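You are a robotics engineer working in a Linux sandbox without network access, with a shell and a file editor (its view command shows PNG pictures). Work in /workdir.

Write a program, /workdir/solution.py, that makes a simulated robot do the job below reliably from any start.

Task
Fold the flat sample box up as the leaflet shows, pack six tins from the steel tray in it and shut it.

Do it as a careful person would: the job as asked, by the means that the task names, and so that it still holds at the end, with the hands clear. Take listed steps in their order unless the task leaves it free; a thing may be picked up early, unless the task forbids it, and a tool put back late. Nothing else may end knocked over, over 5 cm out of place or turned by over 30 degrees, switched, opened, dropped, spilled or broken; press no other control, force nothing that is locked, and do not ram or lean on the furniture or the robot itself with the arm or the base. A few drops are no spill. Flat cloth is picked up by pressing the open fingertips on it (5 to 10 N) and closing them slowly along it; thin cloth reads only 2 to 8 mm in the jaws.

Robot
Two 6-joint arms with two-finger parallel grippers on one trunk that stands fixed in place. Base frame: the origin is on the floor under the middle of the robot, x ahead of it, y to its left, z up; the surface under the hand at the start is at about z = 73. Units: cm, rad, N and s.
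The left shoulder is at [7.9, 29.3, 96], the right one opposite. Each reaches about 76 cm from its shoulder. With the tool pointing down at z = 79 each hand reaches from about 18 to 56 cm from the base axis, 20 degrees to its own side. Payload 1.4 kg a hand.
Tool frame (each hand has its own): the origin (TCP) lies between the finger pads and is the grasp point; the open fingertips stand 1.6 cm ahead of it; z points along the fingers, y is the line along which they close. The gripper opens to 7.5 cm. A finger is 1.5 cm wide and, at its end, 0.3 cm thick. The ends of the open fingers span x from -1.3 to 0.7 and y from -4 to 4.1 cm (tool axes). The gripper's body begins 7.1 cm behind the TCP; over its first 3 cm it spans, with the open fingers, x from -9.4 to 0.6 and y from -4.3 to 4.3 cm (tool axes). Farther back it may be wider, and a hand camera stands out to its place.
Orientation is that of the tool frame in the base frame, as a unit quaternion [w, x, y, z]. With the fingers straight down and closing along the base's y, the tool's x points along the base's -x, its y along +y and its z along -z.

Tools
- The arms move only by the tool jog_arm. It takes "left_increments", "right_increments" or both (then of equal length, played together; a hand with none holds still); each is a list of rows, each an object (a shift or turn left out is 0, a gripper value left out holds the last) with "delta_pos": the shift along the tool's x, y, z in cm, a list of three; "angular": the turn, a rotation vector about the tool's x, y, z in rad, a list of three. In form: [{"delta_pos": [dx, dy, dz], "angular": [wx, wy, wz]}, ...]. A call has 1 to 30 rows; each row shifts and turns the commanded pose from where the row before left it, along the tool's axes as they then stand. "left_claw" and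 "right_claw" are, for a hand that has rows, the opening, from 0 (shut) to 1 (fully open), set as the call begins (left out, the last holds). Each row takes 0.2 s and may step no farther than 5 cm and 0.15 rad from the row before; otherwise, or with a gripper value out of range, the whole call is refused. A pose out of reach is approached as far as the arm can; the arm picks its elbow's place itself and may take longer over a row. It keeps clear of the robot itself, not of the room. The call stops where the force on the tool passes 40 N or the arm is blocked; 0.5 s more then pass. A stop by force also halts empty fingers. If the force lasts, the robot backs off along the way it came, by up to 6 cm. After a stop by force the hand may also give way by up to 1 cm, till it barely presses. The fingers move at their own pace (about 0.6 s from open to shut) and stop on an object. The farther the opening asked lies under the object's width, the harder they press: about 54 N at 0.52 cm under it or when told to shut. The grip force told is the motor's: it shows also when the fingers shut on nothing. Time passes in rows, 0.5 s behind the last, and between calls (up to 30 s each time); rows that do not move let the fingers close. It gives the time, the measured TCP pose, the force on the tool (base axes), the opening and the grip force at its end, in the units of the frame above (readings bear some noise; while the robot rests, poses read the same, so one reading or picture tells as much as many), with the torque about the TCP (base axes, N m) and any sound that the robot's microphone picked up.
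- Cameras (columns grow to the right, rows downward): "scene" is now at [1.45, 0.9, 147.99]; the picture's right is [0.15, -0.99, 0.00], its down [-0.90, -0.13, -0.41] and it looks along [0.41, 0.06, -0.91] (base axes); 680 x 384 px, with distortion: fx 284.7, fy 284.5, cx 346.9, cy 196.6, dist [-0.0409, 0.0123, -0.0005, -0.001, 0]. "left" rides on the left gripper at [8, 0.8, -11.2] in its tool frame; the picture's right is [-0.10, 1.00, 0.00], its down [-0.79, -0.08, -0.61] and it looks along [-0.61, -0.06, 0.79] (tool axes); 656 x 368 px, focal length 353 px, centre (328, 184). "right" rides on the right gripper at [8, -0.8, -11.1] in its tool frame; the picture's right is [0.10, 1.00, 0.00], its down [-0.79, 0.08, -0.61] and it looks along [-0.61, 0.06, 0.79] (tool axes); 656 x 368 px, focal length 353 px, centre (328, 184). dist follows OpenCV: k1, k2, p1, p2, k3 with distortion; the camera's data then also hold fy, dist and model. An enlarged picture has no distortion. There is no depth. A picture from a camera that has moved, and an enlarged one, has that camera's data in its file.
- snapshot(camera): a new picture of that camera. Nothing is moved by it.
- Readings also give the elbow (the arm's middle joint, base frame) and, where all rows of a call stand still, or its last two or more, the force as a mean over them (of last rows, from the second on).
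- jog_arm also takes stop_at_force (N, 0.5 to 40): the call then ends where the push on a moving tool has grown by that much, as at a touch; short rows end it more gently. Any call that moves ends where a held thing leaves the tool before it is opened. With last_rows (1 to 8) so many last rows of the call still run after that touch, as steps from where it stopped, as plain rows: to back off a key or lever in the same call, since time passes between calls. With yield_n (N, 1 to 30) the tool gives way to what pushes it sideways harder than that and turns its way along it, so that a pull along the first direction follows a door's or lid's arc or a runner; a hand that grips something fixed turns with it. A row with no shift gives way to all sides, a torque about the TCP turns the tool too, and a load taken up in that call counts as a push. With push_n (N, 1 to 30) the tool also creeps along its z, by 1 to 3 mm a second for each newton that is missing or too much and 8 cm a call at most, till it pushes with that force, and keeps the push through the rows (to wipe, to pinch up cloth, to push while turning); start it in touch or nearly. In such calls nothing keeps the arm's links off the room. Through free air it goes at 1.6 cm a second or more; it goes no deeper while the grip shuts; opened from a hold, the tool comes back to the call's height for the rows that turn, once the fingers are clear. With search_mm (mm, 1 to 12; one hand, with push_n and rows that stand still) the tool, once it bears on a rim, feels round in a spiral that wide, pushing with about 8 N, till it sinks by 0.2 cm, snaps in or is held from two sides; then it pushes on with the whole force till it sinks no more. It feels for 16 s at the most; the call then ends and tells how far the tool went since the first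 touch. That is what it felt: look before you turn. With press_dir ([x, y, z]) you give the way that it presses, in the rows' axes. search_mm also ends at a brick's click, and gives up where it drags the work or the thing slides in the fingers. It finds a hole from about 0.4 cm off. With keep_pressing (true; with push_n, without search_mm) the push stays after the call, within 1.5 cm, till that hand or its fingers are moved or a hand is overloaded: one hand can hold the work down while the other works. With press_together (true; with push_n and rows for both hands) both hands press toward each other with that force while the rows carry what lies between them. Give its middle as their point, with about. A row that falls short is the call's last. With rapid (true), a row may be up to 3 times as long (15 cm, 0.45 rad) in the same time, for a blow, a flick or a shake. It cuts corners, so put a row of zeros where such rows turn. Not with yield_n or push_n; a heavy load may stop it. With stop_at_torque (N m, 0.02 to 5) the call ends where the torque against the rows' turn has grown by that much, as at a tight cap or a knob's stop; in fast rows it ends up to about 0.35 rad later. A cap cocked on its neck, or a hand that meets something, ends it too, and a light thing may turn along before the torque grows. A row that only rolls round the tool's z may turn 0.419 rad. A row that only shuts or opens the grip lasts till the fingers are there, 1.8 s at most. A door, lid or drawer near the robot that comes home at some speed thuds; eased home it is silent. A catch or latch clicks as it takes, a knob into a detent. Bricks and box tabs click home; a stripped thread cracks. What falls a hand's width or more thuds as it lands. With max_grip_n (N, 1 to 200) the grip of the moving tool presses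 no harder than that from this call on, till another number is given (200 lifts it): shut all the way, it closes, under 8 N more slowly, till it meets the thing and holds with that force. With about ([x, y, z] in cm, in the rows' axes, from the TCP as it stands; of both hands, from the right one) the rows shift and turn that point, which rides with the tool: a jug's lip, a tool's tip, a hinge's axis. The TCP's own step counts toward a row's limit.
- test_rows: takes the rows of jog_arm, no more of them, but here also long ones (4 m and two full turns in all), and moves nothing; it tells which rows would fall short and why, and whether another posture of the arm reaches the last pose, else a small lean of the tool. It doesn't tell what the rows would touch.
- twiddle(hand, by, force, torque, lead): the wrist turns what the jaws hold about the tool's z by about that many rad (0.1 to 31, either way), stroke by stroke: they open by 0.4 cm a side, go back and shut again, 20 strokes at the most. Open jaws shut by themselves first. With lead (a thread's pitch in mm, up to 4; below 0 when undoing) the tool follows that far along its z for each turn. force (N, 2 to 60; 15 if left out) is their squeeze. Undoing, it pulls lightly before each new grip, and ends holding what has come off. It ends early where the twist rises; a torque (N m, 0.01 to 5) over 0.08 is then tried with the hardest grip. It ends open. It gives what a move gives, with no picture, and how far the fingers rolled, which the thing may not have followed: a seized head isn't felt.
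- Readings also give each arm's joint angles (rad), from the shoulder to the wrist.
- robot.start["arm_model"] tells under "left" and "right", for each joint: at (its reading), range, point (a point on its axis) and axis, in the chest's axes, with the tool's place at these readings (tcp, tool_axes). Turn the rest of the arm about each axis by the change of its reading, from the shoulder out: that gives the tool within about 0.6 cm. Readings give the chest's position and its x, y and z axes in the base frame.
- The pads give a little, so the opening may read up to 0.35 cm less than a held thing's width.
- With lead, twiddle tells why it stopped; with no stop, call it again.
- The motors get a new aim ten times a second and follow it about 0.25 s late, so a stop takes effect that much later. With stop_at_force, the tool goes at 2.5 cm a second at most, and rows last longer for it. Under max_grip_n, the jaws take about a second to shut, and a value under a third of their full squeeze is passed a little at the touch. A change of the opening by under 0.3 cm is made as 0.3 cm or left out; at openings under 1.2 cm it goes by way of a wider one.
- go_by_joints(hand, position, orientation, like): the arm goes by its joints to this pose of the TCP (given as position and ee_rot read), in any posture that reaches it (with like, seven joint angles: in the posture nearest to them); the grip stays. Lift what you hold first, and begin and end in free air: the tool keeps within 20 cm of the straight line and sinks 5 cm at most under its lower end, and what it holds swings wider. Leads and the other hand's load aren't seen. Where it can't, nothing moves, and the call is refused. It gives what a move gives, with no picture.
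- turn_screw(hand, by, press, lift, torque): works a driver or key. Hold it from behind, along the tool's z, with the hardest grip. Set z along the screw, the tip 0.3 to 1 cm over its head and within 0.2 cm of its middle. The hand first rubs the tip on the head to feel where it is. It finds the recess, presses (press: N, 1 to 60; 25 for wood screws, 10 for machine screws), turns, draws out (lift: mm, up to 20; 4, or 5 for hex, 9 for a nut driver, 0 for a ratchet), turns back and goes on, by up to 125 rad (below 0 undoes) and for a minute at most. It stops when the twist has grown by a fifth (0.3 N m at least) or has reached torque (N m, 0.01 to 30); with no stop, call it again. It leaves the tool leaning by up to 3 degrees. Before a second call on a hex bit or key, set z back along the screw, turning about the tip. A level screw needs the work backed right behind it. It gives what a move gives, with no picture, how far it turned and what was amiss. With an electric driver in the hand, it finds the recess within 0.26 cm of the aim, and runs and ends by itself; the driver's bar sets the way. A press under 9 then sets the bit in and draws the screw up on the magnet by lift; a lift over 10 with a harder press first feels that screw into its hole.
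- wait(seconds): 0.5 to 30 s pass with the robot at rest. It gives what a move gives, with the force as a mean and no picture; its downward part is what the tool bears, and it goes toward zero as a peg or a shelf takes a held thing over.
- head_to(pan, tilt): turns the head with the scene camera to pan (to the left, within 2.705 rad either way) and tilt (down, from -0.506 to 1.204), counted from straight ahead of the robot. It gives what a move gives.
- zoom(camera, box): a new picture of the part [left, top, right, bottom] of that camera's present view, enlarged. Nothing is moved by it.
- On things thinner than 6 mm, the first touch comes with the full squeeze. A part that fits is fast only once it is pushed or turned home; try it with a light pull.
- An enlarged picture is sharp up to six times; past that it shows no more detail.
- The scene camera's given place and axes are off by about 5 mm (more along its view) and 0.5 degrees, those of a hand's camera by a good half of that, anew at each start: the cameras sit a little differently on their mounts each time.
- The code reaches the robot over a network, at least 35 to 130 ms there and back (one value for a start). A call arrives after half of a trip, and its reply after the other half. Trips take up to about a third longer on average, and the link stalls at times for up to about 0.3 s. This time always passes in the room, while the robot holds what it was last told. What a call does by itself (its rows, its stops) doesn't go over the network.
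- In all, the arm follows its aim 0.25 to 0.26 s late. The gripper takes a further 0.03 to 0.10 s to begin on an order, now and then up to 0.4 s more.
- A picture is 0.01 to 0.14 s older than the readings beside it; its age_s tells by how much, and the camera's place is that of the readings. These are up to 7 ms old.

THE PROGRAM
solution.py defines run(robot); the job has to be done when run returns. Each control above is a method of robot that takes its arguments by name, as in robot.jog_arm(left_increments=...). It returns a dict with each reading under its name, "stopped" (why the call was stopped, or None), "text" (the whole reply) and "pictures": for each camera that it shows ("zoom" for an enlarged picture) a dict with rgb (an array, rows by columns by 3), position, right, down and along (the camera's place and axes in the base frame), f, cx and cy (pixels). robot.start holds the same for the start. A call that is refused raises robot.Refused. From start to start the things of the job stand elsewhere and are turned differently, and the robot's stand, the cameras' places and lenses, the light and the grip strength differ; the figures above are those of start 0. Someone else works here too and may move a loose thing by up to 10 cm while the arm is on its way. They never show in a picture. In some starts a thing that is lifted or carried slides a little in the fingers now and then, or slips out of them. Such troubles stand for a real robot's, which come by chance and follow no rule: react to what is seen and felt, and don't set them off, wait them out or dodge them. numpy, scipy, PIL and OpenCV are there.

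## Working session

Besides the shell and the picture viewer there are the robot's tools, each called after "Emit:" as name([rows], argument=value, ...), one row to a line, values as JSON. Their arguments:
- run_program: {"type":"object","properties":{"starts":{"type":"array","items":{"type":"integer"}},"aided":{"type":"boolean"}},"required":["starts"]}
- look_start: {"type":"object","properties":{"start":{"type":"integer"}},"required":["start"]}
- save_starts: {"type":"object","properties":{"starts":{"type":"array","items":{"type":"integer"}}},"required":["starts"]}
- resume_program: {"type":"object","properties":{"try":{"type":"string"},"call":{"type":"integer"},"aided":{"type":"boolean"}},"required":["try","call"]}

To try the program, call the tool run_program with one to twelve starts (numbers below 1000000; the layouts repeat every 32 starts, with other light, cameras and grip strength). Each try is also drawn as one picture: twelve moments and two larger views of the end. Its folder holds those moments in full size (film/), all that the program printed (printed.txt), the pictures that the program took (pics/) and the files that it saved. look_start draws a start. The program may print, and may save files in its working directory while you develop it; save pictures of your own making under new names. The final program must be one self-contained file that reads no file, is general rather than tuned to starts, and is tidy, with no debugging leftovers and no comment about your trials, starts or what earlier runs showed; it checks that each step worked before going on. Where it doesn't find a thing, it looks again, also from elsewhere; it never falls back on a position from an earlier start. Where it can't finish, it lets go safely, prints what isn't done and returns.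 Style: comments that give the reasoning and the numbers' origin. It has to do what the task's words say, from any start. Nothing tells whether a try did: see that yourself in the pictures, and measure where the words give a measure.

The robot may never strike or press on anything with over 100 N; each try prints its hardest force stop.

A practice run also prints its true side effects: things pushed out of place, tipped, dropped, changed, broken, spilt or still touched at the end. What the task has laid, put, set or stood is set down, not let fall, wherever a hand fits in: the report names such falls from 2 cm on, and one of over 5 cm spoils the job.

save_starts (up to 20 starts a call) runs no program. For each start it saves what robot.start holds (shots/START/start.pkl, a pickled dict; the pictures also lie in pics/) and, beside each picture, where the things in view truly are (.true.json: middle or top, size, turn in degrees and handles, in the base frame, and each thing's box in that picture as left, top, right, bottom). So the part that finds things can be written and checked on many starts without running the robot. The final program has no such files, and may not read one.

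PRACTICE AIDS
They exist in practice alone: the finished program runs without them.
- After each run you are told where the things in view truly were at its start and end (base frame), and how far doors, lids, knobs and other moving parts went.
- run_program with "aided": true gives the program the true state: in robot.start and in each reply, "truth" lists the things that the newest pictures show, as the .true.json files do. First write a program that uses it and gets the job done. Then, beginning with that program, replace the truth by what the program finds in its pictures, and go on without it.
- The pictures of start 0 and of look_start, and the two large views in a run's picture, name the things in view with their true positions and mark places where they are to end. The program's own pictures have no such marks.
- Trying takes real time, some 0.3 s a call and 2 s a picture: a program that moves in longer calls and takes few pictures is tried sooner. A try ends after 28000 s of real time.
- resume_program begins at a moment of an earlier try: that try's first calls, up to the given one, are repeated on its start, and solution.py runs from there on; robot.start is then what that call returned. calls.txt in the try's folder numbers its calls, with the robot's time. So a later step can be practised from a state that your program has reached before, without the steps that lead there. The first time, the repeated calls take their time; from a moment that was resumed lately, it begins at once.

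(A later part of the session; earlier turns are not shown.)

```bash
cd /workdir; cat dev/src/e_world.py dev/src/e_zroom.py
```

```text
# ---------------------------------------------------------------- what is where
TABLE_Z = 73.0
HANDS = ("left", "right")


def blocks(**sizes):
    ends = np.cumsum(list(sizes.values()))
    return {name: np.arange(end - size, end) for (name, size), end in zip(sizes.items(), ends)}


# The state, in cm and degrees. A joint truly stands at its reading plus a fixed
# offset plus a small play that changes as it moves; a mount is a camera's error.
SLOT = blocks(box=6, creases=len(CREASES), scene_mount=6, left_offset=6, left_play=6, left_mount=6,
              right_offset=6, right_play=6, right_mount=6)
SLOT.update({name: SLOT["creases"][[k]] for k, name in enumerate(CREASES)})
PLAY = np.array([0.12, 0.12, 0.15, 0.3, 0.3, 0.2])
# The hand cameras' places in their tool frames; the pictures' own are noisy.
LENS = {hand: frame(Rotation.from_matrix(np.array([[0.098 * s, -0.787, -0.609], [0.995, 0.078 * s, 0.059 * s],
                                                   [0, -0.612, 0.791]])).as_matrix(), [8.0, -0.79 * s, -11.2])
        for hand, s in SIGN.items()}


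def carried_by(crease):
    """For each panel: does it turn with this crease?"""
    def hangs(name):
        return name is not None and (name == crease or hangs(NET[name].parent))
    return np.array([hangs(name) for name in NET])


CARRIED = {name: carried_by(name) for name in CREASES}


def twists(pose_of, x, slots):
    """How a pose moves (shift at the origin, turn) per unit of each of these state values."""
    back, result = inverse(pose_of(x)), []
    for k in slots:
        nudged = x.copy()
        nudged[k] += 1e-4
        d = (pose_of(nudged) @ back) / 1e-4
        result.append([*d[:3, 3], d[2, 1], d[0, 2], d[1, 0]])
    return np.array(result).T


class World:
    """A Kalman filter over the box, its creases, and the errors of arms and cameras."""

    def __init__(self):
        spread = np.zeros(SLOT["right_mount"][-1] + 1)
        spread[SLOT["box"]] = 1
        spread[SLOT["creases"]] = 0.3
        spread[SLOT["scene_mount"]] = [0.5, 0.5, 0.8, 0.5, 0.5, 0.5]
        for hand in HANDS:
            spread[SLOT[hand + "_offset"]] = [1.0, 1.3, 1.5, 3.0, 2.0, 2.0]
            spread[SLOT[hand + "_play"]] = PLAY
            spread[SLOT[hand + "_mount"]] = [0.2, 0.2, 0.25, 0.3, 0.3, 0.3]
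        self.x, self.cov = np.zeros(len(spread)), np.diag(spread ** 2)
        self.joints, self.opening = {}, {}

    def assume(self, name, value, spread):
        """Forget what was known of a part of the state, and take this instead."""
        slots = SLOT[name]
        self.cov[slots, :] = self.cov[:, slots] = 0
        self.cov[slots, slots] = np.square(spread)
        self.x[slots] = value

    def doubt(self, name, spread):
        self.cov[SLOT[name], SLOT[name]] += np.square(spread)

    def spread(self, name):
        return np.sqrt(self.cov[SLOT[name], SLOT[name]])

    def put_box(self, pose, shift=0.5, turn=2.0, loose=False):
        """The box is about at this pose: flat on the table, or loose in height and tilt."""
        yaw = np.arctan2(pose[1, 0], pose[0, 0])
        tilt = deg(rotvec(rot(-Z * yaw) @ pose[:3, :3]))[:2] if loose else (0, 0)
        self.assume("box", [*pose[:2, 3], pose[2, 3] - TABLE_Z if loose else 0, *tilt, deg(yaw)],
                    [shift, shift, shift if loose else 0.03, *[turn if loose else 0.1] * 2, turn])

    def note_readings(self, reply):
        for hand in HANDS:
            q = np.delete(reply[hand + "_joint angles"], 2)
            # The play is new after about half a radian of travel.
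            keep = np.exp(-np.abs(q - self.joints.get(hand, q)) / 0.5)
            slots = SLOT[hand + "_play"]
            self.x[slots] *= keep
            self.cov[slots, :] *= keep[:, None]
            self.cov[:, slots] *= keep
            self.cov[slots, slots] += PLAY ** 2 * (1 - keep ** 2)
            self.joints[hand], self.opening[hand] = q, reply[hand + "_grip_width"]

    def box(self, x=None):
        b = (self.x if x is None else x)[SLOT["box"]]
        return frame(rot(Z * rad(b[5])) @ rot(rad([b[3], b[4], 0])), b[:3] + TABLE_Z * Z)

    def angles(self, x=None):
        return dict(zip(CREASES, (self.x if x is None else x)[SLOT["creases"]]))

    def frames(self, x=None):
        return panel_frames(self.angles(x), self.box(x))

    def joint_error(self, hand, q, x):
        return rad(x[SLOT[hand + "_offset"]] + x[SLOT[hand + "_play"]] + sag(hand, q))

    def true_joints(self, hand, x=None):
        return self.joints[hand] + self.joint_error(hand, self.joints[hand], self.x if x is None else x)

    def tool(self, hand, x=None):
        """Where the tool truly is."""
        return arm_chain(hand, self.true_joints(hand, x))[0]

    def reading_for(self, hand, pose):
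        """The pose to command for the tool to be truly at this one."""
        q = arm_angles(hand, pose)[0]
        return arm_chain(hand, q - self.joint_error(hand, q, self.x))[0] @ inverse(arm_chain(hand, q)[0]) @ pose

    def pose_for(self, hand, reading):
        q = arm_angles(hand, reading)[0]
        return arm_chain(hand, q + self.joint_error(hand, q, self.x))[0] @ inverse(arm_chain(hand, q)[0]) @ reading

    def camera(self, view, x=None):
        x = self.x if x is None else x
        mount = x[SLOT[view.camera + "_mount"]]
        if view.camera == "scene":
            return frame(rot(rad(mount[3:])) @ view.pose[:3, :3], view.pose[:3, 3] + mount[:3])
        return self.tool(view.camera, x) @ LENS[view.camera] @ frame(rot(rad(mount[3:])), mount[:3])

    def view(self, camera, picture):
        """A picture taken at the last readings, with the arms masked out."""
        view = View(camera, picture)
        pose = self.camera(view)
        for hand in HANDS:
            pieces = arm_pieces(hand, self.true_joints(hand), self.opening[hand])
            for piece in pieces[:5] if hand == camera else pieces:
                view.hide(piece, pose, grow=12 if hand == camera else 3)
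        return view

    def edge_slopes(self, view, x, index, normal):
        """Pixels of these edge points, and how they move along their normals with the state."""
        frames, pose = self.frames(x), self.camera(view, x)
        points = place_cuts(frames, index)[0]
        pixels = view.project(points, pose)
        pull = np.column_stack([np.sum((view.project(points + 0.01 * e, pose) - pixels) * normal, 1) / 0.01 for e in (X, Y, Z)])
        wrench = np.hstack([pull, np.cross(points, pull)])
        slope = np.zeros((len(index), len(x)))
        slope[:, SLOT["box"]] = wrench @ twists(self.box, x, SLOT["box"])
        for name in CREASES:
            axis = rad(frames[name][:3, :3] @ NET[name].axis)
            twist = np.r_[np.cross(apply(frames[name], NET[name].pivot), axis), axis]
            slope[:, SLOT[name][0]] = (wrench @ twist) * CARRIED[name][CUT_PANEL[index]]
        slots = np.concatenate([SLOT[key] for key in SLOT if key.startswith(view.camera + "_")])
        slope[:, slots] = -wrench @ twists(lambda at: self.camera(view, at), x, slots)
        return pixels, slope

    def fit(self, views, start=None, rounds=9):
        """Move the state till the model's cut edges lie on those seen (iterated Kalman update).

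        Each edge is looked for only as far off as the state's doubt allows, and
        counts the less the farther it lies from what the others say. Gives the
        new state, its covariance, and the edge points expected and found.
        """
        x = (self.x if start is None else start).copy()
        prior = np.linalg.inv(self.cov)
        cov = self.cov
        for turn in range(rounds):
            rows = []
            for view in views:
                index, _, normal = visible_cuts(view, self.camera(view, x), self.frames(x))
                pixels, slope = self.edge_slopes(view, x, index, normal)
                doubt = np.sqrt(np.einsum("ij,jk,ik->i", slope, cov, slope))
                reach = np.clip(2.5 * doubt + 2.5, 3, 45)
                rows.append((index, find_edges(view, pixels, normal, reach), slope, reach))
            index, offset, slope, reach = (np.concatenate(column) for column in zip(*rows))
            expected, ok = index, ~np.isnan(offset)
            index, offset, slope, reach = index[ok], offset[ok], slope[ok], reach[ok]
            step = np.zeros(len(x))
            for scale in (0.6, 0.4, 0.3, 0.25, 0.25):
                # Neighbouring points share their errors, hence a noise of over a pixel.
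                trust = 1 / (1 + ((slope @ step - offset) / (scale * reach)) ** 2) ** 2 / (0.6 * reach) ** 2
                weight = prior + slope.T @ (slope * trust[:, None])
                step = np.linalg.solve(weight, prior @ (self.x - x) + slope.T @ (trust * offset))
            x += step
            cov = np.linalg.inv(weight) + self.cov * 0.25 ** (turn + 1) * (turn < rounds - 3)
        return x, cov, expected, index[np.abs(slope @ step - offset) < 1.5]

    def update(self, views, start=None, share=0.6):
        """Take in what the views show, if enough of the expected edges are there."""
        x, cov, expected, found = self.fit(views, start)
        good = len(found) >= max(12, share * len(expected))
        if good:
            self.x, self.cov = x, (cov + cov.T) / 2
        self.expected, self.found = expected, found
        return good


def top_view(view, pose, height, corner, size, pitch):
    """The pixels of a level grid: rows along x, columns along y."""
    grid = np.mgrid[:size[0], :size[1]].transpose(1, 2, 0) * pitch + corner
    pixels = view.project(np.dstack([grid, np.full(size, height)]), pose)
    return pixels, view.shows(pixels)


def find_blank(view, pose):
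    """The flat blank's pose by its green shape, at any turn, and the share of it that shows."""
    pitch, corner, half = 0.5, np.array([-25.0, -100.0]), 70
    pixels, shown = top_view(view, pose, TABLE_Z + CARD, corner, (280, 400), pitch)
    green = view.sample(view.excess, pixels) / view.sample(view.level, pixels) > GREEN
    evidence = (np.where(green, 1, -1) * shown).astype(np.float32)
    grid = np.mgrid[-half:half + 1, -half:half + 1].transpose(1, 2, 0) * pitch
    outside = np.min([panel.outside(grid) for panel in NET.values()], 0)
    shape = np.where(outside < 0, 1, np.where(outside < 2, -1, 0)).astype(np.float32)
    best = (-np.inf,)
    for yaw in range(-180, 180, 4):
        turned = cv2.warpAffine(shape, cv2.getRotationMatrix2D((half, half), yaw, 1), shape.shape)
        score = cv2.matchTemplate(evidence, turned, cv2.TM_CCORR)
        cell = np.unravel_index(score.argmax(), score.shape)
        best = max(best, (score[cell] / np.abs(shape).sum(), yaw, cell))
    score, yaw, cell = best
    return frame(rot(Z * rad(yaw)), [*(corner + (np.array(cell) + half) * pitch), TABLE_Z]), score


# ---------------------------------------------------------------- keeping clear
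def finger_section(z):
    """A finger's slanted edge (x) and its thickness at this z."""
    zs, slanted, _, thick = np.array(FINGER[::-1]).T
    return np.interp(z, zs, slanted), np.interp(z, zs, thick)


def build_balls():
    """Balls that cover the hand: x, y, z, radius, room to keep, and which jaw carries them (or 0)."""
    balls = []
    for z in (1.45, 0.9, 0.3, -0.4, -1.2, -2.1, -3.1, -4.3, -5.6):
        slanted, thick = finger_section(z)
        radius = thick / 2
        for x in np.linspace(slanted + radius, 0.7 - radius, 2 + int((0.7 - slanted) / max(1.0, thick))):
            balls += [(x, side * radius, z, radius, 0.25 + 0.05 * (1.6 - z), side) for side in (1, -1)]
    balls += [(x, y, -8.3, 1.9, 0.8, 0) for x in (-7.6, -5.3, -3.1, -0.9) for y in (-3, 0, 3)]
    balls += [(-4.4, 0, -12.5, 3.4, 1.2, 0), (-4.4, 0, -16.6, 4.3, 1.5, 0), (8.1, 0, -12.4, 3.5, 1.2, 0),
              (1, 0, -13.5, 1.7, 1.2, 0), (4, 0, -13.5, 1.7, 1.2, 0)]
    return np.array(balls)


HAND_BALLS = build_balls()
LINK_RADII = np.array([6, 6, 6, 6.5, 5.5, 5, 5, 5, 5])
RADII = np.r_[HAND_BALLS[:, 3], LINK_RADII]
KEEP = np.r_[HAND_BALLS[:, 4], np.full(len(LINK_RADII), 1.5)]
ON_FINGER = np.r_[HAND_BALLS[:, 5] != 0, np.zeros(len(LINK_RADII), bool)]
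ON_HAND = np.arange(len(RADII)) < len(HAND_BALLS)
# The robot stops its arms well short of each other and of its body; test_rows tells by how much.
APART = RADII + np.r_[np.where(HAND_BALLS[:-5, 5] != 0, 1.25, 1.5), 1.25, 3.5, 1, 1, 1, np.full(len(LINK_RADII), 2.1)]
BULKY = (RADII > 0.7) | (np.r_[HAND_BALLS[:, 2], LINK_RADII * 0] > 1)
ROBOT_BODY = [Slab([(-20, -52), (16.5, -52), (16.5, 52), (-20, 52)], 82.5, 91),  # the plate that carries the arms
              Slab([(-8, -8), (8, -8), (8, 8), (-8, 8)], 0, 160)]  # the trunk and the head's mast


def arm_balls(hand, poses, q, opening):
    """The centres of the balls that cover hand and arm, for any number of poses."""
    local = HAND_BALLS[:, :3] + np.outer(HAND_BALLS[:, 5], Y) * opening / 2
    on_hand = np.einsum("...ij,nj->...ni", poses[..., :3, :3], local) + poses[..., None, :3, 3]
    out = np.stack([np.cos(q[..., 0]), SIGN[hand] * np.sin(q[..., 0]), 0 * q[..., 0]], -1)
    shoulder = arm_base(hand) + SHOULDER_OUT * out + SHOULDER_Z * Z
    lean, slope = q[..., 1:2], q[..., 1:2] + q[..., 2:3] - FOREARM_BEND
    elbow = shoulder + UPPER_ARM * (np.sin(lean) * out + np.cos(lean) * Z)
    wrist = elbow + FOREARM * (np.sin(slope) * out + np.cos(slope) * Z)
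    links = [shoulder + t * (elbow - shoulder) for t in (0.25, 0.5, 0.75, 1)] + [elbow + t * (wrist - elbow) for t in np.linspace(0.2, 1, 5)]
    return np.concatenate([on_hand, np.stack(links, -2)], -2)


class Stage:
    """One moment of a move: the jaws' opening, the panels' places, and what the fingers may touch."""

    def __init__(self, opening, frames, touched=()):
        self.opening, self.frames, self.touched = opening, frames, touched


class Room:
    """The table's front edge and the things that stand about."""

    def __init__(self, edge, things):
        self.edge, self.things = edge, things
        self.table = Slab([(edge, -150), (200, -150), (200, 150), (edge, 150)], 0, TABLE_Z)

    def has_room_for(self, frames, gap):
        """Would the box lie safely on the table like this, and clear of the other things?"""
        outline = place_cuts(frames, np.arange(0, len(CUT_PANEL), 4))[0]
        floor = apply(frames["floor"], [[0, 0, 0], [0, -6, 0]])  # the lid draws the weight 6 cm back
        return floor[0, 0] > self.edge + 6 + gap and floor[1, 0] > self.edge + 3 + gap and \
            all(slab.distance(outline).min() > gap for slab in self.things.values())

    def places(self, box):
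        """Poses for the box on the table, those nearest to this one first."""
        grid = np.mgrid[max(self.edge + 9, 33):54:3, -42:12:4, -120:61:15].reshape(3, -1).T
        turn = np.abs(grid[:, 2] - deg(np.arctan2(box[1, 0], box[0, 0])))
        effort = np.linalg.norm(grid[:, :2] - box[:2, 3], axis=1) + 0.2 * turn
        return [frame(rot(Z * rad(yaw)), [x, y, TABLE_Z]) for x, y, yaw in grid[np.argsort(effort)]]

    def spare(self, hand, poses, stages, other=None):
        """For each candidate's poses (one per stage): the least room to spare, in cm.

        A twentieth of a radian to a joint's limit counts as a centimetre. Other
        holds the centres of the other arm's balls, in one or more of its poses.
        """
        q, room = arm_angles(hand, poses)
        steady = np.abs(np.diff(q, axis=1)).max((1, 2), initial=0) < 2.5
        spare = np.where(steady, 20 * room.min(1) - 1, -9.0)
        for k, stage in enumerate(stages):
            live = np.flatnonzero(spare > 0)
            balls = arm_balls(hand, poses[live, k], q[live, k], stage.opening)
            gaps = np.where(ON_FINGER & bool(stage.touched), 9, self.table.distance(balls))
            for slab in self.things.values():
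                gaps = np.minimum(gaps, slab.distance(balls))
            for slab in ROBOT_BODY:
                gaps = np.minimum(gaps, np.where(ON_HAND, slab.distance(balls), 99))
            for name, panel in NET.items():
                gap = panel.distance(apply(inverse(stage.frames[name]), balls))
                gaps = np.minimum(gaps, np.where(ON_FINGER & (name in stage.touched), 9, gap))
            spare[live] = np.minimum(spare[live], (gaps - RADII - KEEP).min(1))
            if other is not None and len(live):
                theirs = other.reshape(-1, len(RADII), 3)[:, BULKY]
                apart = cdist(balls[:, BULKY].reshape(-1, 3), theirs.reshape(-1, 3)) - np.tile(APART[BULKY], len(theirs))
                spare[live] = np.minimum(spare[live], (apart.min(1).reshape(len(live), -1) - APART[BULKY]).min(1))
        return spare


def leanings(tilts, bearings=12, rolls=12):
    """Tool orientations: each tilt from straight down, toward every bearing, at every roll."""
    down = np.diag([-1.0, 1, -1])
    return np.array([rot(rad(tilt) * np.array([np.cos(b), np.sin(b), 0])) @ rot(Z * roll) @ down
                     for tilt in tilts for b in np.linspace(0, 2 * np.pi, bearings if tilt else 1, endpoint=False)
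                     for roll in np.linspace(0, 2 * np.pi, rolls, endpoint=False)])


def slant(turns):
    return np.arccos(-turns[..., 2, 2].clip(-1, 1))


def frames_of(turns, places):
    poses = np.zeros(np.broadcast_shapes(turns.shape[:-2], np.shape(places)[:-1]) + (4, 4))
    poses[..., :3, :3], poses[..., :3, 3], poses[..., 3, 3] = turns, places, 1
    return poses


def finger_edges(opening, sides=(1, -1)):
    """Points along the four long edges of the fingers, in the tool frame."""
    z = np.arange(1.6, -6.2, -0.25)
    slanted, thick = finger_section(z)
    return np.vstack([np.column_stack([x, side * (opening / 2 + y), z])
                      for side in sides for x in (slanted, 0 * z + 0.7) for y in (0 * z, thick)])


def touching(turns, place, name, point, face, opening=0.0, sides=(1, -1)):
    """Tool poses with the fingertips at a point of a panel, drawn back till they just touch it.

    Place is the panel's frame, and face is 1 for its upper face and -1 for its underside.
    """
    tip = np.array([0, np.mean(sides) * (opening / 2 + 0.14), TIP])
    edges = np.einsum("ij,cjk,nk->cni", place[:3, :3].T, turns, finger_edges(opening, sides) - tip) + [*point, 0]
    depth = np.where(NET[name].outside(edges) < 0, -face * edges[..., 2], 0).max(1)
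    local = np.array([*point, CARD * (face > 0)]) + np.outer(face * depth, Z)
    return frames_of(turns, apply(place, local) - turns @ tip), depth
```

```bash
cd /workdir; cat dev/src/f_rig.py dev/lab.py dev/e10.py dev/e11.py dev/mk.sh dev/res.py dev/l.sh
```

```text
# ---------------------------------------------------------------- moving and looking
class Trouble(Exception):
    """A step did not go as it should."""


def shifted(pose, by):
    return frame(pose[:3, :3], pose[:3, 3] + by)


def between(a, b, share):
    turn = rot(share * rotvec(a[:3, :3].T @ b[:3, :3]))
    return frame(a[:3, :3] @ turn, a[:3, 3] + share * (b[:3, 3] - a[:3, 3]))


def gap_between(a, b):
    """Distance and angle between two poses."""
    return np.linalg.norm(b[:3, 3] - a[:3, 3]), np.linalg.norm(rotvec(a[:3, :3].T @ b[:3, :3]))


def read_pose(reply, hand):
    return frame(Rotation.from_quat(np.roll(reply[hand + "_ee_rot"], -1)).as_matrix(), reply[hand + "_position"])


STIFFNESS = np.array([300.0, 380.0, 290.0, 13.0, 11.0, 12.0])  # N m per rad
GIVE = 0.01  # cm per N that pads and gears give, unseen by the readings
OTHER = {"left": "right", "right": "left"}
# Where the hands wait: high, and out of the head camera's way.
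PARKED = {"left": frame(axes(-Z, [-1, -0.3, 0]), [30, 38, 99]), "right": frame(axes(-Z, -X), [32, -46, 99])}


class Rig:
    """The robot's calls in terms of true poses, and the world model kept up with them."""

    def __init__(self, robot):
        self.robot, self.world = robot, World()
        self.last = robot.start
        self.world.note_readings(self.last)
        self.aim = {hand: read_pose(self.last, hand) for hand in HANDS}  # as commanded
        self.room = Room(0, {})
        self.held = {}  # the true poses of hands that hold the box

    def call(self, name, **arguments):
        reply = getattr(self.robot, name)(**arguments)
        if "left_position" in reply:
            self.last = reply
            self.world.note_readings(reply)
        return reply

    def command(self, hand, pose, push=None, at=None):
        """What to command for the tool to be at this pose while it pushes with a force at a point."""
        if push is None:
            return self.world.reading_for(hand, pose)
        reading = self.world.reading_for(hand, shifted(pose, GIVE * push))
        q = arm_angles(hand, reading)[0]
        unloaded, points, joint_axes = arm_chain(hand, q)
        at = apply(pose, TIP * Z) if at is None else at
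        torque = np.sum(joint_axes * np.cross(at - points, push), 1) / 100
        return arm_chain(hand, q + torque / STIFFNESS)[0] @ inverse(unloaded) @ reading

    def play(self, paths, speed, **options):
        """Run through commanded poses, both hands in step, at about speed cm/s."""
        paths = {hand: [self.aim[hand], *path] for hand, path in paths.items()}
        legs = max(map(len, paths.values())) - 1
        rows = {hand: [path[0]] for hand, path in paths.items()}
        for leg in range(legs):
            ends = {hand: (path[min(leg, len(path) - 1)], path[min(leg + 1, len(path) - 1)]) for hand, path in paths.items()}
            shift, turn = np.max([gap_between(*pair) for pair in ends.values()], 0)
            count = int(max(1, np.ceil(max(shift, 8 * turn) / (0.2 * speed)), np.ceil(max(shift / 4.5, turn / 0.14))))
            for hand, pair in ends.items():
                rows[hand] += [between(*pair, (k + 1) / count) for k in range(count)]
        total = max(map(len, rows.values())) - 1
        for first in range(0, total, 30):
            steps = {hand + "_increments": [{"delta_pos": d[:3, 3].tolist(), "angular": rotvec(d[:3, :3]).tolist()}
                                            for d in (inverse(a) @ b for a, b in zip(poses[first:first + 30], poses[first + 1:]))]
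                     for hand, poses in rows.items()}
            reply = self.call("jog_arm", **steps, **options)
            cut_short = reply["stopped"] or "out of reach" in reply["text"]
            for hand in rows:
                self.aim[hand] = read_pose(reply, hand) if cut_short else rows[hand][min(first + 30, total)]
            if cut_short:
                raise Trouble(reply["stopped"] or "a pose was out of reach")
        return reply

    def move(self, hand, poses, speed=10, opening=None, grip=None, push=None):
        options = {} if opening is None else {hand + "_claw": float(np.clip(opening / OPEN, 0, 1))}
        if grip is not None:
            options["max_grip_n"] = grip
        return self.play({hand: [self.command(hand, pose, push) for pose in np.reshape(poses, (-1, 4, 4))]}, speed, **options)

    def set_jaws(self, hand, opening, grip=None, rows=3):
        options = {hand + "_claw": float(np.clip(opening / OPEN, 0, 1)), **({} if grip is None else {"max_grip_n": grip})}
        return self.play({hand: [self.aim[hand]] * rows}, 10, **options)

    def force(self, hand):
        return np.array(self.last[hand + "_wrist_force"])

    def bear_down(self, hand, pose, at, force, split=None):
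        """Press on something level, by feel. Gives the pose at which the tool just bears.

        With split (a level direction and a distance), both open fingertips are
        to bear: the hand is rocked till the load lies that far from between them.
        """
        _, points, joint_axes = arm_chain(hand, arm_angles(hand, pose)[0])
        levers = np.cross(joint_axes, at - points)
        stiffness = np.linalg.inv(levers.T @ (levers / STIFFNESS[:, None]) / 100 + GIVE * np.eye(3))[2, 2]
        # The tips must stick before the joints are commanded to take a load, or they would stray.
        for sink in 3 / stiffness + np.arange(8) * max(0.2, 5 / stiffness):
            self.move(hand, shifted(pose, -sink * Z), speed=3)
            if self.force(hand)[2] > 6:
                break
        else:
            raise Trouble("nothing to press on")
        sink, rock = sink - (self.force(hand)[2] - 1) / stiffness, 0.0
        axis = np.cross(split[0], Z) if split else X
        for _ in range(7):
            seated = shifted(turn_about(at, rock * axis) @ pose, -sink * Z)
            self.play({hand: [self.command(hand, seated, -force * Z, at)]}, 4)
            felt = self.force(hand)[2] - 1
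            off = 100 * (self.last[hand + "_moment"] @ axis) / max(felt, 8) - split[1] if split else 0.0
            # Beyond the table's edge the second tip never bears; 2.4 degrees put it well below the card.
            turn = 0.0 if -1.5 < off < 0.8 else np.clip(rock + rad(np.clip(0.6 * off, -1.2, 1.2)), -0.07, 0.042) - rock
            if abs(felt - force) < 4 and abs(turn) < 0.003:
                break
            sink += np.clip((force - felt) / stiffness, -0.4, 0.4) - 0.25 * OPEN * min(turn, 0)
            rock += turn
        return seated

    def steer(self, targets, speed=7, push=None, **options):
        """A step to true poses under a load that changes slowly, as that of a yielding crease does.

        Each joint is commanded as far beyond its goal as it last trailed its command.
        """
        paths = {}
        for hand, pose in targets.items():
            trail = arm_angles(hand, self.aim[hand])[0] - arm_angles(hand, read_pose(self.last, hand))[0]
            reading = self.command(hand, pose, (push or {}).get(hand))
            q = arm_angles(hand, reading)[0]
            paths[hand] = [arm_chain(hand, q + trail)[0] @ inverse(arm_chain(hand, q)[0]) @ reading]
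        return self.play(paths, speed, **options)

    def here(self, hand):
        """The true pose at which the tool is meant to rest."""
        return self.world.pose_for(hand, self.aim[hand])

    def balls(self, hand):
        return arm_balls(hand, self.world.tool(hand), self.world.true_joints(hand), self.world.opening[hand])

    def route(self, hand, goal, opening):
        """A clear way through free air: straight in the joints, if need be from and to higher up."""
        start, other = self.here(hand), self.balls(OTHER[hand])
        stage = Stage(max(opening, self.world.opening[hand]), self.world.frames())

        def raised(pose, height):
            """Higher up, and drawn in toward the shoulder as far as the reach demands."""
            inward = unit((arm_base(hand) - pose[:3, 3]) * [1, 1, 0])
            options = (shifted(pose, height * (Z + share * inward)) for share in (0, 0.3, 0.7, -0.4))
            return next((p for p in options if arm_angles(hand, p)[1] > 0.06), pose)

        ways = [[]] + [[raised(start, a), raised(goal, b)] for a, b in ((0, 6), (6, 0), (6, 6), (12, 6), (6, 12), (12, 12), (20, 20))]
        ways += [[raised(start, a), PARKED[hand], raised(goal, a)] for a in (6, 14)]
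        # An end that is a little tight must not rule out every way.
        ends = self.room.spare(hand, np.array([[start], [goal]]), [stage], other)
        for way in ways:
            q = arm_angles(hand, np.array([start, *way, goal]))[0]
            steps = [a + t * (b - a) for a, b in zip(q, q[1:]) for t in np.linspace(0, 1, 2 + int(np.abs(b - a).max() / 0.07))[1:]]
            poses = np.array([arm_chain(hand, step)[0] for step in steps[:-1]] + [goal])
            if self.room.spare(hand, poses[:, None], [stage], other).min() >= min(0.3, ends.min() - 0.15):
                return poses
        return None

    def travel(self, hand, goal, opening=None):
        opening = self.world.opening[hand] if opening is None else opening
        poses = self.route(hand, goal, opening)
        if poses is None and gap_between(self.here(OTHER[hand]), PARKED[OTHER[hand]])[0] > 3 and OTHER[hand] not in self.held:
            self.travel(OTHER[hand], PARKED[OTHER[hand]])
            poses = self.route(hand, goal, opening)
        if poses is None:
            raise Trouble(f"no clear way for the {hand} hand")
        self.move(hand, [*poses[:-1][1::2], poses[-1]], speed=22, opening=opening)

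    def snap(self, camera):
        return self.world.view(camera, self.call("snapshot", camera=camera)["pictures"][camera])

import pickle
np.set_printoptions(precision=2,suppress=True,linewidth=250)
SHORT={'right side':'near','left side':'far','right front ear':'near front ear','right back ear':'near back ear','left front ear':'far front ear','left back ear':'far back ear','front wall':'front','wall top':'rim','inner wall':'inner','back wall':'back','lid':'lid','lid flap':'flap','right lid wing':'near wing','left lid wing':'far wing'}
LOG=open('log.txt','w');REC=[];NC=[0]
def log(*a): print(NC[0],*a,file=LOG,flush=True)
def ff(v,n=1): return ','.join('%.*f'%(n,x) for x in np.ravel(v))
def truth_of(r):
    tr=r.get('truth',[]);ang={SHORT.get(t['name'][16:],t['name']):t['now'] for t in tr if 'now' in t}
    t=[t for t in tr if t['name']=='flat sample box']
    return ang,(frame(rot([0,0,rad(t[0]['yaw']+180)]),[*t[0]['centre'][:2],73]) if t else None)
_call=Rig.call;_play=Rig.play
def call(s,name,**kw):
    r=_call(s,name,**kw);NC[0]+=1
    if 'truth' in r and 'pictures' in r and r['pictures']:
        s.tang,B=truth_of(r)
        if B is not None: s.tbox=B
    ex=[l for l in r['text'].split('\n') if l and not l.startswith(('left_','right_','chest','head','t:')) and 'allow a turn' not in l and 'so far' not in l]
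    if ex and name in('jog_arm','go_by_joints'): log('TEXT',ex)
    return r
def play(s,paths,speed,**kw):
    try: return _play(s,paths,speed,**kw)
    finally:
        REC.append(({h:s.aim[h] for h in HANDS},{k:v for k,v in s.last.items() if k not in('pictures','truth','text')}))
        for h in paths: show(s,h)
def show(s,h):
    r=s.last;B=s.world.box();T=inverse(B)@s.world.tool(h);R=B[:3,:3]
    log(h[0],'tip',ff(apply(T,TIP*Z)),'z',ff(T[:3,2],2),'e',ff((read_pose(r,h)[:3,3]-s.aim[h][:3,3])@R),'F',ff(np.array(r[h+'_wrist_force'])@R,0),'M',ff(np.array(r[h+'_moment'])@R,2),'w',r[h+'_grip_width'],round(r[h+'_gripper_force']))
Rig.call=call;Rig.play=play
def yaw_of(B): return deg(np.arctan2(B[1,0],B[0,0]))
def tell(s,tag,good=None):
    w=s.world;a=w.angles();t=getattr(s,'tang',{})
    log('LOOK',tag,good,'' if good is None else '%d/%d'%(len(w.found),len(w.expected)),'box',ff(w.x[SLOT['box']]),'true',ff([*s.tbox[:2,3],yaw_of(s.tbox)]) if hasattr(s,'tbox') else '',{k:(round(float(a[k])),t.get(k)) for k in a if abs(a[k])>1.5 or abs(t.get(k,0))>1.5})
def cheat(s,spread=2):
    for k,v in s.tang.items():
        if k in CREASES and abs(v-s.world.angles()[k])>0.7: s.world.assume(k,v,spread)
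def see(s,cam,tag='',shift=0,fit=True):
    v=s.snap(cam)
    if hasattr(s,'tang'): cheat(s)
    if shift: s.world.put_box(s.tbox if hasattr(s,'tbox') and gap_between(s.tbox,s.world.box())[0]>1 else s.world.box(),shift+.3,3*shift+1)
    tell(s,tag,s.world.update([v]) if fit else None);return v
def save(s):
    pickle.dump(REC,open('rec.pkl','wb'));pickle.dump(SNAP,open('snap.pkl','wb'))
SNAP={}
def mark(s,tag=''):
    SNAP[NC[0]]=dict(x=s.world.x.copy(),cov=s.world.cov.copy(),aim=dict(s.aim),held=dict(s.held),edge=s.room.edge,tbox=s.tbox);log('MARK',tag)
def resume(robot):
    s=Hands(robot);d=RESUME;s.world.x=np.array(d['x']);s.world.cov=np.array(d['cov']);s.aim={h:np.array(T) for h,T in d['aim'].items()};s.held={h:np.array(T) for h,T in (d['held'] or {}).items()};s.room=Room(d['edge'],THINGS);s.tbox=np.array(d['tbox']);NC[0]=d['n'];return s
Hands.check=lambda s,h,d=0.3:see(s,h,'check',d)
PEEK=[lambda k:k==99]
def _peek(s,h,k):
    if PEEK[0](k):
        s.snap(h);log('PEEK',ff([*s.tbox[:2,3],yaw_of(s.tbox)]),{k:v for k,v in s.tang.items() if abs(v)>1.5})
Hands.peek=_peek
def begin(robot,edge):
    s=Hands(robot);s.room=Room(edge,THINGS);s.play({h:[s.command(h,PARKED[h])] for h in HANDS},20);s.call('head_to',pan=-0.2,tilt=1.1)
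    v=s.snap('scene');pose,score=find_blank(v,s.world.camera(v));s.world.put_box(pose,0.7,3)
    tell(s,'start %.2f'%score,s.world.update([v]));return s
def calibrate(s,h):
    B=s.world.box();k=SIGN[h];n=0
    for p,z,x in (([0,-8*k,14],[0.1,0.3*(k-1),-1],-X),([0,-4*k,12],[0,0.3*k,-1],-Y),([2,-4*k,12],[0.4,0.3*(k-1),-1],Y),([0,12,12],[0.6,-0.6,-1],X),([-6,12,12],[0.2,-0.6,-1],-Y)):
        T=B@frame(axes(z,x),p)
        if arm_angles(h,T)[1]>0.05 and n<3: s.travel(h,T);see(s,h,'cal');n+=1
    log('offsets',ff(s.world.x[SLOT[h+'_offset']]))
def run(robot):
    S=[]
    try: main(robot,S)
    finally:
        if S: save(S[0])
def rect(c,yaw,a,b): return [np.array(c)+rot(Z*rad(yaw))[:2,:2]@[i*a,j*b] for i,j in((1,1),(-1,1),(-1,-1),(1,-1))]
THINGS={'tray':Slab(rect([43,11.9],65,12,8),73,75.7),'leaflet':Slab(rect([68,-22],0,7,19),73,100)}
def crease(s,name,L,goal,top,places):
    for i in range(7):
        rest=s.world.angles()[name]+(s.world.angles()['inner'] if name=='rim' else 0)
        if rest>=goal: break
        p=s.arrange(lambda box:s.plan_pinch(box,name,L,top,places))
        log('PLAN',name,p and (p.hand,p.along,p.flip,p.skew,round(p.back,1),ff(p.states,0)))
        s.pinch(p,L);see(s,p.hand,'free',0.5)
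    mark(s,name)
def say(name,e,place): log('PLAN',name,e.hand,'%.1f'%e.merit,ff(e.poses[1][:3,2],2),ff(e.poses[1][:3,0],2),ff(e.poses[-1][:3,2],2),'hold',ff(place[:3,3]),ff(place[:3,2],2))
def clear(s,h):
    if gap_between(s.here(h),PARKED[h])[0]>3: s.travel(h,PARKED[h])
def ears(s,names,top=160):
    for name in names:
        e,place=s.arrange(lambda box:s.plan_ear(box,name,top));h=e.hand;say(name,e,place)
        clear(s,h);s.hold(OTHER[h],place,16)
        poses=s.push(e,2);s.move(h,[poses[-3],shifted(poses[-4],4.5*Z)],speed=8)
        see(s,h,'free',0.3);s.unhold(OTHER[h]);mark(s,name)
def roll(s):
    e,place=s.arrange(s.plan_roll);h=e.hand;say('roll',e,place)
    clear(s,h);s.hold(OTHER[h],place,22);mark(s,'held')
    poses=s.push(e,7);mark(s,'rolled');s.squeeze_front(h,poses[-2]);see(s,h,'free',0.5);mark(s,'locked')
def main(robot,S):
    s=resume(robot);S.append(s);PEEK[0]=lambda k:True
    ears(s,['far back ear','near back ear','far front ear','near front ear'])
    crease(s,'rim',5.34,62,130,(0,1.5,-1.5))
    roll(s)
#!/bin/bash
# experiment build: dev/mk.sh pinch e9
cd /workdir; cat dev/src/*.py dev/lab.py $(for e in "$@"; do echo dev/$e.py; done) > solution.py; python3 -c "import ast;ast.parse(open('solution.py').read())"
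# python3 dev/res.py run call -> dev/resume.py
import pickle,sys,glob,numpy as np
d=pickle.load(open(glob.glob('/workdir/runs/%s*/snap.pkl'%sys.argv[1])[0],'rb'))[int(sys.argv[2])]
c=lambda v:v.tolist() if isinstance(v,np.ndarray) else {k:c(x) for k,x in v.items()} if isinstance(v,dict) else list(v) if isinstance(v,set) else v
d=c(d);d['n']=int(sys.argv[2])
open('/workdir/dev/resume.py','w').write('RESUME=%r\n'%d)
#!/bin/bash
# print the newest run's log from line $1
d=$(ls -d /workdir/runs/* | tail -1); grep -v STATE $d/log.txt | awk -v n=${1:-0} '$1>=n' | cut -c1-${2:-250}
```

```bash
cd /workdir; cat dev/src/h_skills.py
```

```text
# ---------------------------------------------------------------- ways of handling card
YIELD, SET = 14.0, 0.6  # a crease keeps this share of what it was bent beyond so many degrees


def rest_after(angle):
    return SET * max(angle - YIELD, 0)


def jaw_turn(out, lean, flip, skew):
    """Tool axes with the jaws closing across a crease; a positive lean points the fingers outward."""
    z = np.sin(rad(lean)) * out - np.cos(rad(lean)) * Z
    y = flip * (np.cos(rad(lean)) * out + np.sin(rad(lean)) * Z)
    return np.column_stack([np.cross(y, z), y, z]) @ rot(Y * rad(skew))


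def pinch_states(rest, length, top):
    """One fold of a panel in the jaws: the anchor's distance from the crease, and (lean, opening, angle)s.

    The inner fingertip is pressed on the parent panel, the outer pad takes the
    panel's edge. Under 28 degrees the edge sticks to the pad and leaning the hand
    lifts it. Above that it slides, so shutting lays the panel against the pad,
    and from there the outer fingertip can roll it down toward the anchor.
    """
    reach, height = length * np.cos(rad(rest)), length * np.sin(rad(rest))
    back = min(OPEN - reach - (0.4 if rest < 4 else 0.6), length + 0.9)
    first = -2.3 if rest < 4 else 2.0  # a flat edge needs the outer tip down on the table
    states = [(first, back + reach, rest)]
    if rest < 28:
        for lean in np.linspace(first, 30 if rest < 10 else 42, 5)[1:]:
            slope = np.arcsin(min((height + 0.1 + back * np.sin(rad(lean))) / length, 0.85))
            states.append((lean, back * np.cos(rad(lean)) + length * np.cos(slope), lean + deg(slope)))
            if states[-1][2] > top:
                break
        return back, states
    lean = np.clip(top - 90, first, 32 if back > 4.3 else 42)
    lever, span = back * np.sin(rad(lean)), back * np.cos(rad(lean))
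    states += [(first, back + CARD / 2, 90), (lean, span + CARD / 2, lean + 90)]
    if back > 4.3:
        top = min(top, deg(np.arccos(max((0.1 - back) / length, -1))))
        for angle in np.linspace(lean + 90, top, 2 + int((top - lean - 90) / 22))[1:] if top > lean + 94 else ():
            across = back + lever * np.cos(rad(angle)) + CARD / 2 * np.sin(rad(angle))
            up = lever * np.sin(rad(angle)) - CARD / 2 * (1 + np.cos(rad(angle)))
            states.append((deg(np.arctan2(up, across)), np.hypot(up, across), angle))
    return back, states


class Pinch:
    """The plan of one such fold."""

    def __init__(self, world, name, back, states, hand, along, flip, skew):
        self.world, self.name, self.back, self.states = world, name, back, states
        self.hand, self.along, self.flip, self.skew = hand, along, flip, skew

    def anchor(self, box):
        panel = NET[self.name]
        return apply(box, panel.pivot + self.along * np.abs(panel.axis) - self.back * panel.outward + CARD / 2 * Z)

    def pose(self, box, lean, opening, lift=0.0):
        turn = jaw_turn(box[:3, :3] @ NET[self.name].outward, lean, self.flip, self.skew)
        corner = 0.05 - 0.65 * np.sign(self.skew)
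        return frame(turn, self.anchor(box) + lift * Z - turn @ [corner, -self.flip * opening / 2, TIP])


class Push:
    """The plan of a push: the tool's poses and the push's directions in the box frame."""

    def __init__(self, merit, hand, poses, stages, normals):
        self.merit, self.hand, self.poses, self.stages, self.normals = merit, hand, poses, stages, normals


class Hands(Rig):
    def choose(self, hand, poses, stages, cost, other=None, batch=250):
        """The best candidate by its cost and its room to spare: (merit, index), or None."""
        q, room = arm_angles(hand, poses)
        cost = cost + 0.15 * np.abs(q[:, 0] - self.world.joints[hand]).max(1)
        order = [k for k in np.argsort(cost) if room[k].min() > 0.05]
        best = None
        for first in range(0, len(order), batch):
            some = np.array(order[first:first + batch])
            if best and best[0] > 1 - cost[some[0]] - 0.3:
                break
            spare = self.room.spare(hand, poses[some], stages, other)
            merit = np.where(spare > 0, np.minimum(spare, 1) - cost[some], -np.inf)
            if np.isfinite(merit.max()):
                best = max(best or (-np.inf,), (merit.max(), some[merit.argmax()]))
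        return best

    def folded(self, box, **changes):
        return panel_frames({**self.world.angles(), **changes}, box)

    def plan_pinch(self, box, name, length, top, places):
        pair = ("rim", "inner") if name == "rim" else (name,)
        angles = self.world.angles()
        rest = sum(angles[part] for part in pair)
        back, states = pinch_states(rest, length, top)
        touched = (NET[name].parent, *(other for other in NET if CARRIED[name][list(NET).index(other)]))
        keys = [(states[0][0], OPEN, rest, length + 1.5), (states[0][0], OPEN, rest, 0)] + [(*state, 0) for state in states[-3:]]
        stages = [Stage(opening, self.folded(box, **{part: angle / len(pair) for part in pair}), touched)
                  for _, opening, angle, _ in keys]
        best = None
        for hand in HANDS:
            plans = [Pinch(self.world, name, back, states, hand, along, flip, skew)
                     for along in places for flip in (1, -1) for skew in (0, 12, -12, 25, -25)]
            plans = [plan for plan in plans if plan.anchor(box)[0] > self.room.edge + 1.5]
            if plans:
                poses = np.array([[plan.pose(box, lean, opening, lift) for lean, opening, _, lift in keys] for plan in plans])
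                cost = np.array([abs(plan.skew) / (12 if rest < 4 else 30) + 0.03 * abs(plan.along - places[0]) for plan in plans])
                found = self.choose(hand, poses, stages, cost)
                if found and (best is None or found[0] > best[0]):
                    best = found[0], plans[found[1]]

    def pinch(self, plan, length):
        hand, (first, width, rest) = plan.hand, plan.states[0]
        claw = hand + "_claw"
        hover = length * np.sin(rad(rest)) + 1.5
        self.travel(hand, plan.pose(self.world.box(), first, OPEN, hover), OPEN)
        self.check(hand)
        box = self.world.box()
        anchor, start = plan.anchor(box), plan.pose(box, first, OPEN)
        # The anchor holds by friction, about half of its load; a flat edge needs the most squeeze.
        force, squeeze = (26, 16) if rest < 4 else (28, 8) if rest < 28 else (22, 12)
        self.move(hand, [shifted(start, hover * Z), shifted(start, 0.6 * Z)], speed=7)
        inward = -box[:3, :3] @ NET[plan.name].outward
        found = self.bear_down(hand, start, anchor, force, (inward, 2.0) if rest < 4 else None) @ inverse(start)

        def pressing(lean, opening, load):
            return self.command(hand, found @ plan.pose(box, lean, opening), -load * Z, anchor)

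        if rest < 28:
            self.set_jaws(hand, width - 1.2, squeeze)
            self.play({hand: [pressing(lean, opening, force) for lean, opening, _ in plan.states[1:]]}, 8,
                      **{claw: (plan.states[-1][1] - 2.5) / OPEN})
        else:
            for k, (lean, opening, _) in enumerate(plan.states[1:]):
                self.play({hand: [pressing(lean, opening, force)] * 2}, 7,
                          **{claw: (opening - 0.25) / OPEN}, max_grip_n=squeeze + 4 * k)
        self.peek(hand, 99)
        # The jaws ease off before the anchor lets go, or the springing panel would drag the card along.
        # They are quicker than the arm, so opening all the way at once would ram the lower tip down.
        lean, eased = plan.states[-1][0], min(self.world.opening[hand] + 1.2, OPEN)
        self.play({hand: [pressing(lean - 4, eased, 8)]}, 25, **{claw: eased / OPEN})
        self.play({hand: [pressing(min(lean, 20), OPEN, 5), pressing(4, OPEN, 4), pressing(4, OPEN, 0),
                          self.command(hand, plan.pose(box, 4, OPEN, length + 1.5))]}, 14, **{claw: 1.0})
        return plan.states[-1][2]

    def plan_hold(self, box, hand, panels, stages, other, aim):
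        """Where this hand can press the card on the table, near a point and clear of the other hand's work."""
        grid = np.mgrid[-7.5:8:2.5, -30:18:2.5].reshape(2, -1).T
        points = np.vstack([grid[NET[name].outside(grid) < -2] for name in panels])
        away = np.linalg.norm((points - aim) * [2, 1], axis=1)
        points = apply(box, np.column_stack([points, np.full(len(points), CARD)]))
        points, away = (a[points[:, 0] > self.room.edge + 2.5] for a in (points, away))
        turns = leanings((0, 15, 30, 42), 12, 8)
        tips = finger_edges(0)
        lowest = tips[(turns[:, 2] @ tips.T).argmin(1)]
        turns, lowest = turns[lowest[:, 2] > 1.5], lowest[lowest[:, 2] > 1.5]
        down = frames_of(turns, points[:, None] - np.einsum("cij,cj->ci", turns, lowest)).reshape(-1, 4, 4)
        cost = np.arccos(-down[:, 2, 2].clip(-1, 1)) + 0.04 * np.repeat(away, len(turns))
        poses = np.repeat(down[:, None], len(stages) + 1, 1)
        poses[:, 0, 2, 3] += 3
        found = self.choose(hand, poses, [Stage(0, stage.frames, panels) for stage in stages[:1] + stages], cost, other)
        return found and (found[0], inverse(box) @ down[found[1]])

    def hold(self, hand, place, force):
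        """Press the card on the table with shut fingers, at a pose given in the box frame."""
        self.travel(hand, shifted(self.world.box() @ place, 3 * Z), 0)
        self.check(hand)
        pose = self.world.box() @ place
        self.move(hand, shifted(pose, 0.5 * Z), speed=7)
        self.held[hand] = self.bear_down(hand, pose, apply(pose, TIP * Z), force)

    def unhold(self, hand):
        self.move(hand, [self.held[hand], shifted(self.held.pop(hand), 3 * Z)], speed=8)

    def plan_push(self, box, hand, name, point, shapes, turns, cost, opening=0.0, sides=(1, -1), touched=()):
        """Fingertips on a panel's outer face follow it through some shapes; the first one is short of it.

        Turns holds, for each candidate, the tool's orientation in each shape.
        """
        frames = [self.folded(box, **shape) for shape in shapes]
        turns = np.broadcast_to(turns, (len(turns), len(shapes), 3, 3))
        poses, depth = (np.stack(column, 1) for column in
                        zip(*(touching(turns[:, k], at[name], name, point, -1, opening, sides) for k, at in enumerate(frames))))
        poses = np.concatenate([poses[:, :1], poses, poses[:, -1:]], 1)
        poses[:, [0, -1], 2, 3] += 4.5
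        now, touched = self.folded(box), (name, *touched)
        stages = [Stage(opening, now), *(Stage(opening, at, touched) for at in [now, *frames[1:], frames[-1]])]
        found = self.choose(hand, poses, stages, cost + 0.5 * depth.mean(1))
        return found and Push(found[0], hand, inverse(box) @ poses[found[1]], stages, [box[:3, :3].T @ at[name][:3, 2] for at in frames])

    def with_holder(self, box, pushes, panels, aim):
        """The best of these pushes for which the other hand can hold the card: (push, the holder's pose)."""
        best = None
        for push in sorted(filter(None, pushes), key=lambda push: -push.merit)[:3]:
            poses = box @ push.poses
            sweep = arm_balls(push.hand, poses, arm_angles(push.hand, poses)[0], push.stages[0].opening)
            some = np.unique(np.linspace(0, len(poses) - 1, 5).round().astype(int))
            found = self.plan_hold(box, OTHER[push.hand], panels, [push.stages[k] for k in some[::2]], sweep[some], aim)
            if found and (best is None or found[0] + push.merit > best[0]):
                best = found[0] + push.merit, (push, found[1])

    def plan_ear(self, box, name, top):
        rest = self.world.angles()[name]
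        shapes = [{name: angle} for angle in np.linspace(rest - 14, top, 2 + int((top - rest) / 22))]
        point = np.sign(NET[name].outline[0]) * (12.3, 11.6)
        turns = leanings((0, 15, 30, 42))
        pushes = [self.plan_push(box, hand, name, point, shapes, turns[:, None], 0.6 * slant(turns)) for hand in HANDS]
        return self.with_holder(box, pushes, ("inner", "front", "lid", "back", "floor"), (0, 0))

    def plan_roll(self, box):
        """The inner finger of the open hand pushes the inner wall up, over the ears and down."""
        angles = self.world.angles()
        bend = angles["rim"] + angles["inner"]
        course = [(0, bend - 20), (0, bend + 15)] + [(front, bend + 25) for front in (15, 35, 55, 72, 88)] + [(88, 115), (88, 135), (88, 152)]
        shapes = [{"front": front, "rim": total / 2, "inner": total / 2} for front, total in course]
        options = [(first, last, skew) for first in (0, 15, 30) for last in (0, 10, 20) for skew in (0, 15, -15, 30, -30)]
        cost = np.array([(0.2 * abs(first - 15) + 0.4 * last + 0.4 * abs(skew)) / 30 for first, last, skew in options])
        pushes = []
        for flip in (1, -1):
            turns = np.array([[jaw_turn(box[:3, 1], lean, flip, skew) for lean in np.interp(range(len(shapes)), [1, 6], [first, last])]
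                              for first, last, skew in options])
            pushes += [self.plan_push(box, hand, "inner", (0, 16.5), shapes, turns, cost, OPEN, (-flip,), ("rim",)) for hand in HANDS]
        return self.with_holder(box, pushes, ("floor",), (0, -3))

    def push(self, push, seed):
        """Run a push while the other hand keeps its place. Seed is about the force that it takes."""
        hand = push.hand
        self.travel(hand, self.world.box() @ push.poses[0], push.stages[0].opening)
        self.check(hand)
        box = self.world.box()
        poses, normals = box @ push.poses, np.array(push.normals) @ box[:3, :3].T
        self.move(hand, poses[:2], speed=7)
        for k, (pose, normal) in enumerate(zip(poses[2:-1], normals[1:])):
            for again in range(3):
                first = k == again == 0
                self.steer({hand: pose, **self.held}, push={hand: seed * normal, OTHER[hand]: -0.4 * seed * normal} if first else None)
                lag = (apply(pose, TIP * Z) - apply(self.world.tool(hand), TIP * Z)) @ normal
                if lag < (0.25 if k == len(poses) - 4 else 0.7):
                    break
            self.peek(hand, k)
        return poses

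    def squeeze_front(self, hand, pose):
        """From the end of the roll, shut the jaws on the double wall so that its tabs go home."""
        box, holder = self.world.box(), OTHER[hand]
        across = np.sign(pose[:3, 1] @ box[:3, 1]) * pose[:3, 1]
        self.steer({hand: shifted(pose, -1.5 * across), **self.held}, 4, **{hand + "_claw": 4.5 / OPEN}, max_grip_n=30)
        self.peek(hand, 20)
        upright = rot(np.cross(across, box[:3, 1])) @ pose[:3, :3]
        grip = frame(upright, apply(box, [0, 7.32, 1.5]) - TIP * upright[:, 2])
        self.play({hand: [self.command(hand, shifted(grip, -0.4 * box[:3, 1]))] * 2, holder: [self.command(holder, self.held[holder], -6 * Z)] * 2},
                  12, **{hand + "_claw": 2.2 / OPEN})
        self.peek(hand, 21)
        self.unhold(holder)
        self.play({hand: [self.command(hand, grip)] * 6}, 5, **{hand + "_claw": 0.0}, max_grip_n=40)
        self.peek(hand, 22)
        self.set_jaws(hand, 3.5)
        self.move(hand, shifted(grip, -6 * upright[:, 2]), speed=8)

    def plan_slide(self, box, goal):
        """A hand takes a standing side by its faces and slides the box to the goal."""
        angles, best = self.world.angles(), None
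        course = [between(box, goal, share) for share in np.linspace(0, 1, 7)]
        if not all(self.room.has_room_for(self.folded(at), 0.3) for at in course[1:]):
            return None
        frames = self.folded(np.eye(4))
        for name in [name for name in ("near", "far") if angles[name] > 45]:
            out, normal = frames[name][:3, :3] @ NET[name].outward, frames[name][:3, 2]
            options = [(along, flip, skew) for along in (0, 3, -3) for flip in (1, -1) for skew in (0, 20, -20, 35, -35)]
            grips = np.array([frame(axes(-out, flip * Y) @ rot(Y * rad(skew)),
                                    apply(frames[name], NET[name].pivot + 3.6 * NET[name].outward + along * Y))
                              for along, flip, skew in options])
            drawn = grips.copy()
            drawn[:, :3, 3] += 4.5 * out
            poses = np.stack([box @ drawn, *(at @ grips for at in course), goal @ drawn], 1)
            stages = [Stage(3.5, self.folded(at), (name,)) for at in (box, *course, goal)]
            for hand in HANDS:
                found = self.choose(hand, poses, stages, np.array([abs(skew) / 50 + abs(along) / 20 for along, _, skew in options]))
                if found and (best is None or found[0] > best[0]):
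                    best = found[0], (hand, grips[found[1]], drawn[found[1]])

    def slide(self, hand, grip, drawn, goal):
        self.travel(hand, self.world.box() @ drawn, 3.5)
        self.check(hand)
        box = self.world.box()
        if OTHER[hand] not in self.held:
            self.travel(OTHER[hand], PARKED[OTHER[hand]])
        self.move(hand, [box @ drawn, box @ grip], speed=7)
        self.set_jaws(hand, 0, 25, rows=5)
        self.move(hand, [between(box, goal, share) @ grip for share in np.linspace(0, 1, 7)[1:]], speed=7)
        self.set_jaws(hand, 3.5)
        self.move(hand, goal @ drawn, speed=8)
        self.world.put_box(goal, 1.0, 5)

    def arrange(self, planner):
        """A plan for a step. Where the box lies badly for it, it is first slid to the nearest better place."""
        for _ in range(4):
            box = self.world.box()
            plan = planner(box)
            if plan:
                return plan
            for goal in self.room.places(box):
                # The place must still do when the box ends a little beside it.
                if self.room.has_room_for(self.folded(goal), 2) and planner(goal) and \
                        all(planner(shifted(goal, by)) for by in ([1.5, -1.5, 0], [-1.5, 0, 0], [1, 1.5, 0])):
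                    way = self.plan_slide(box, goal)
                    if way:
                        self.slide(*way, goal)
                        self.check(way[0], 1.0)
                        break
            else:
                break
        raise Trouble("the hands can't reach the box for this")
```

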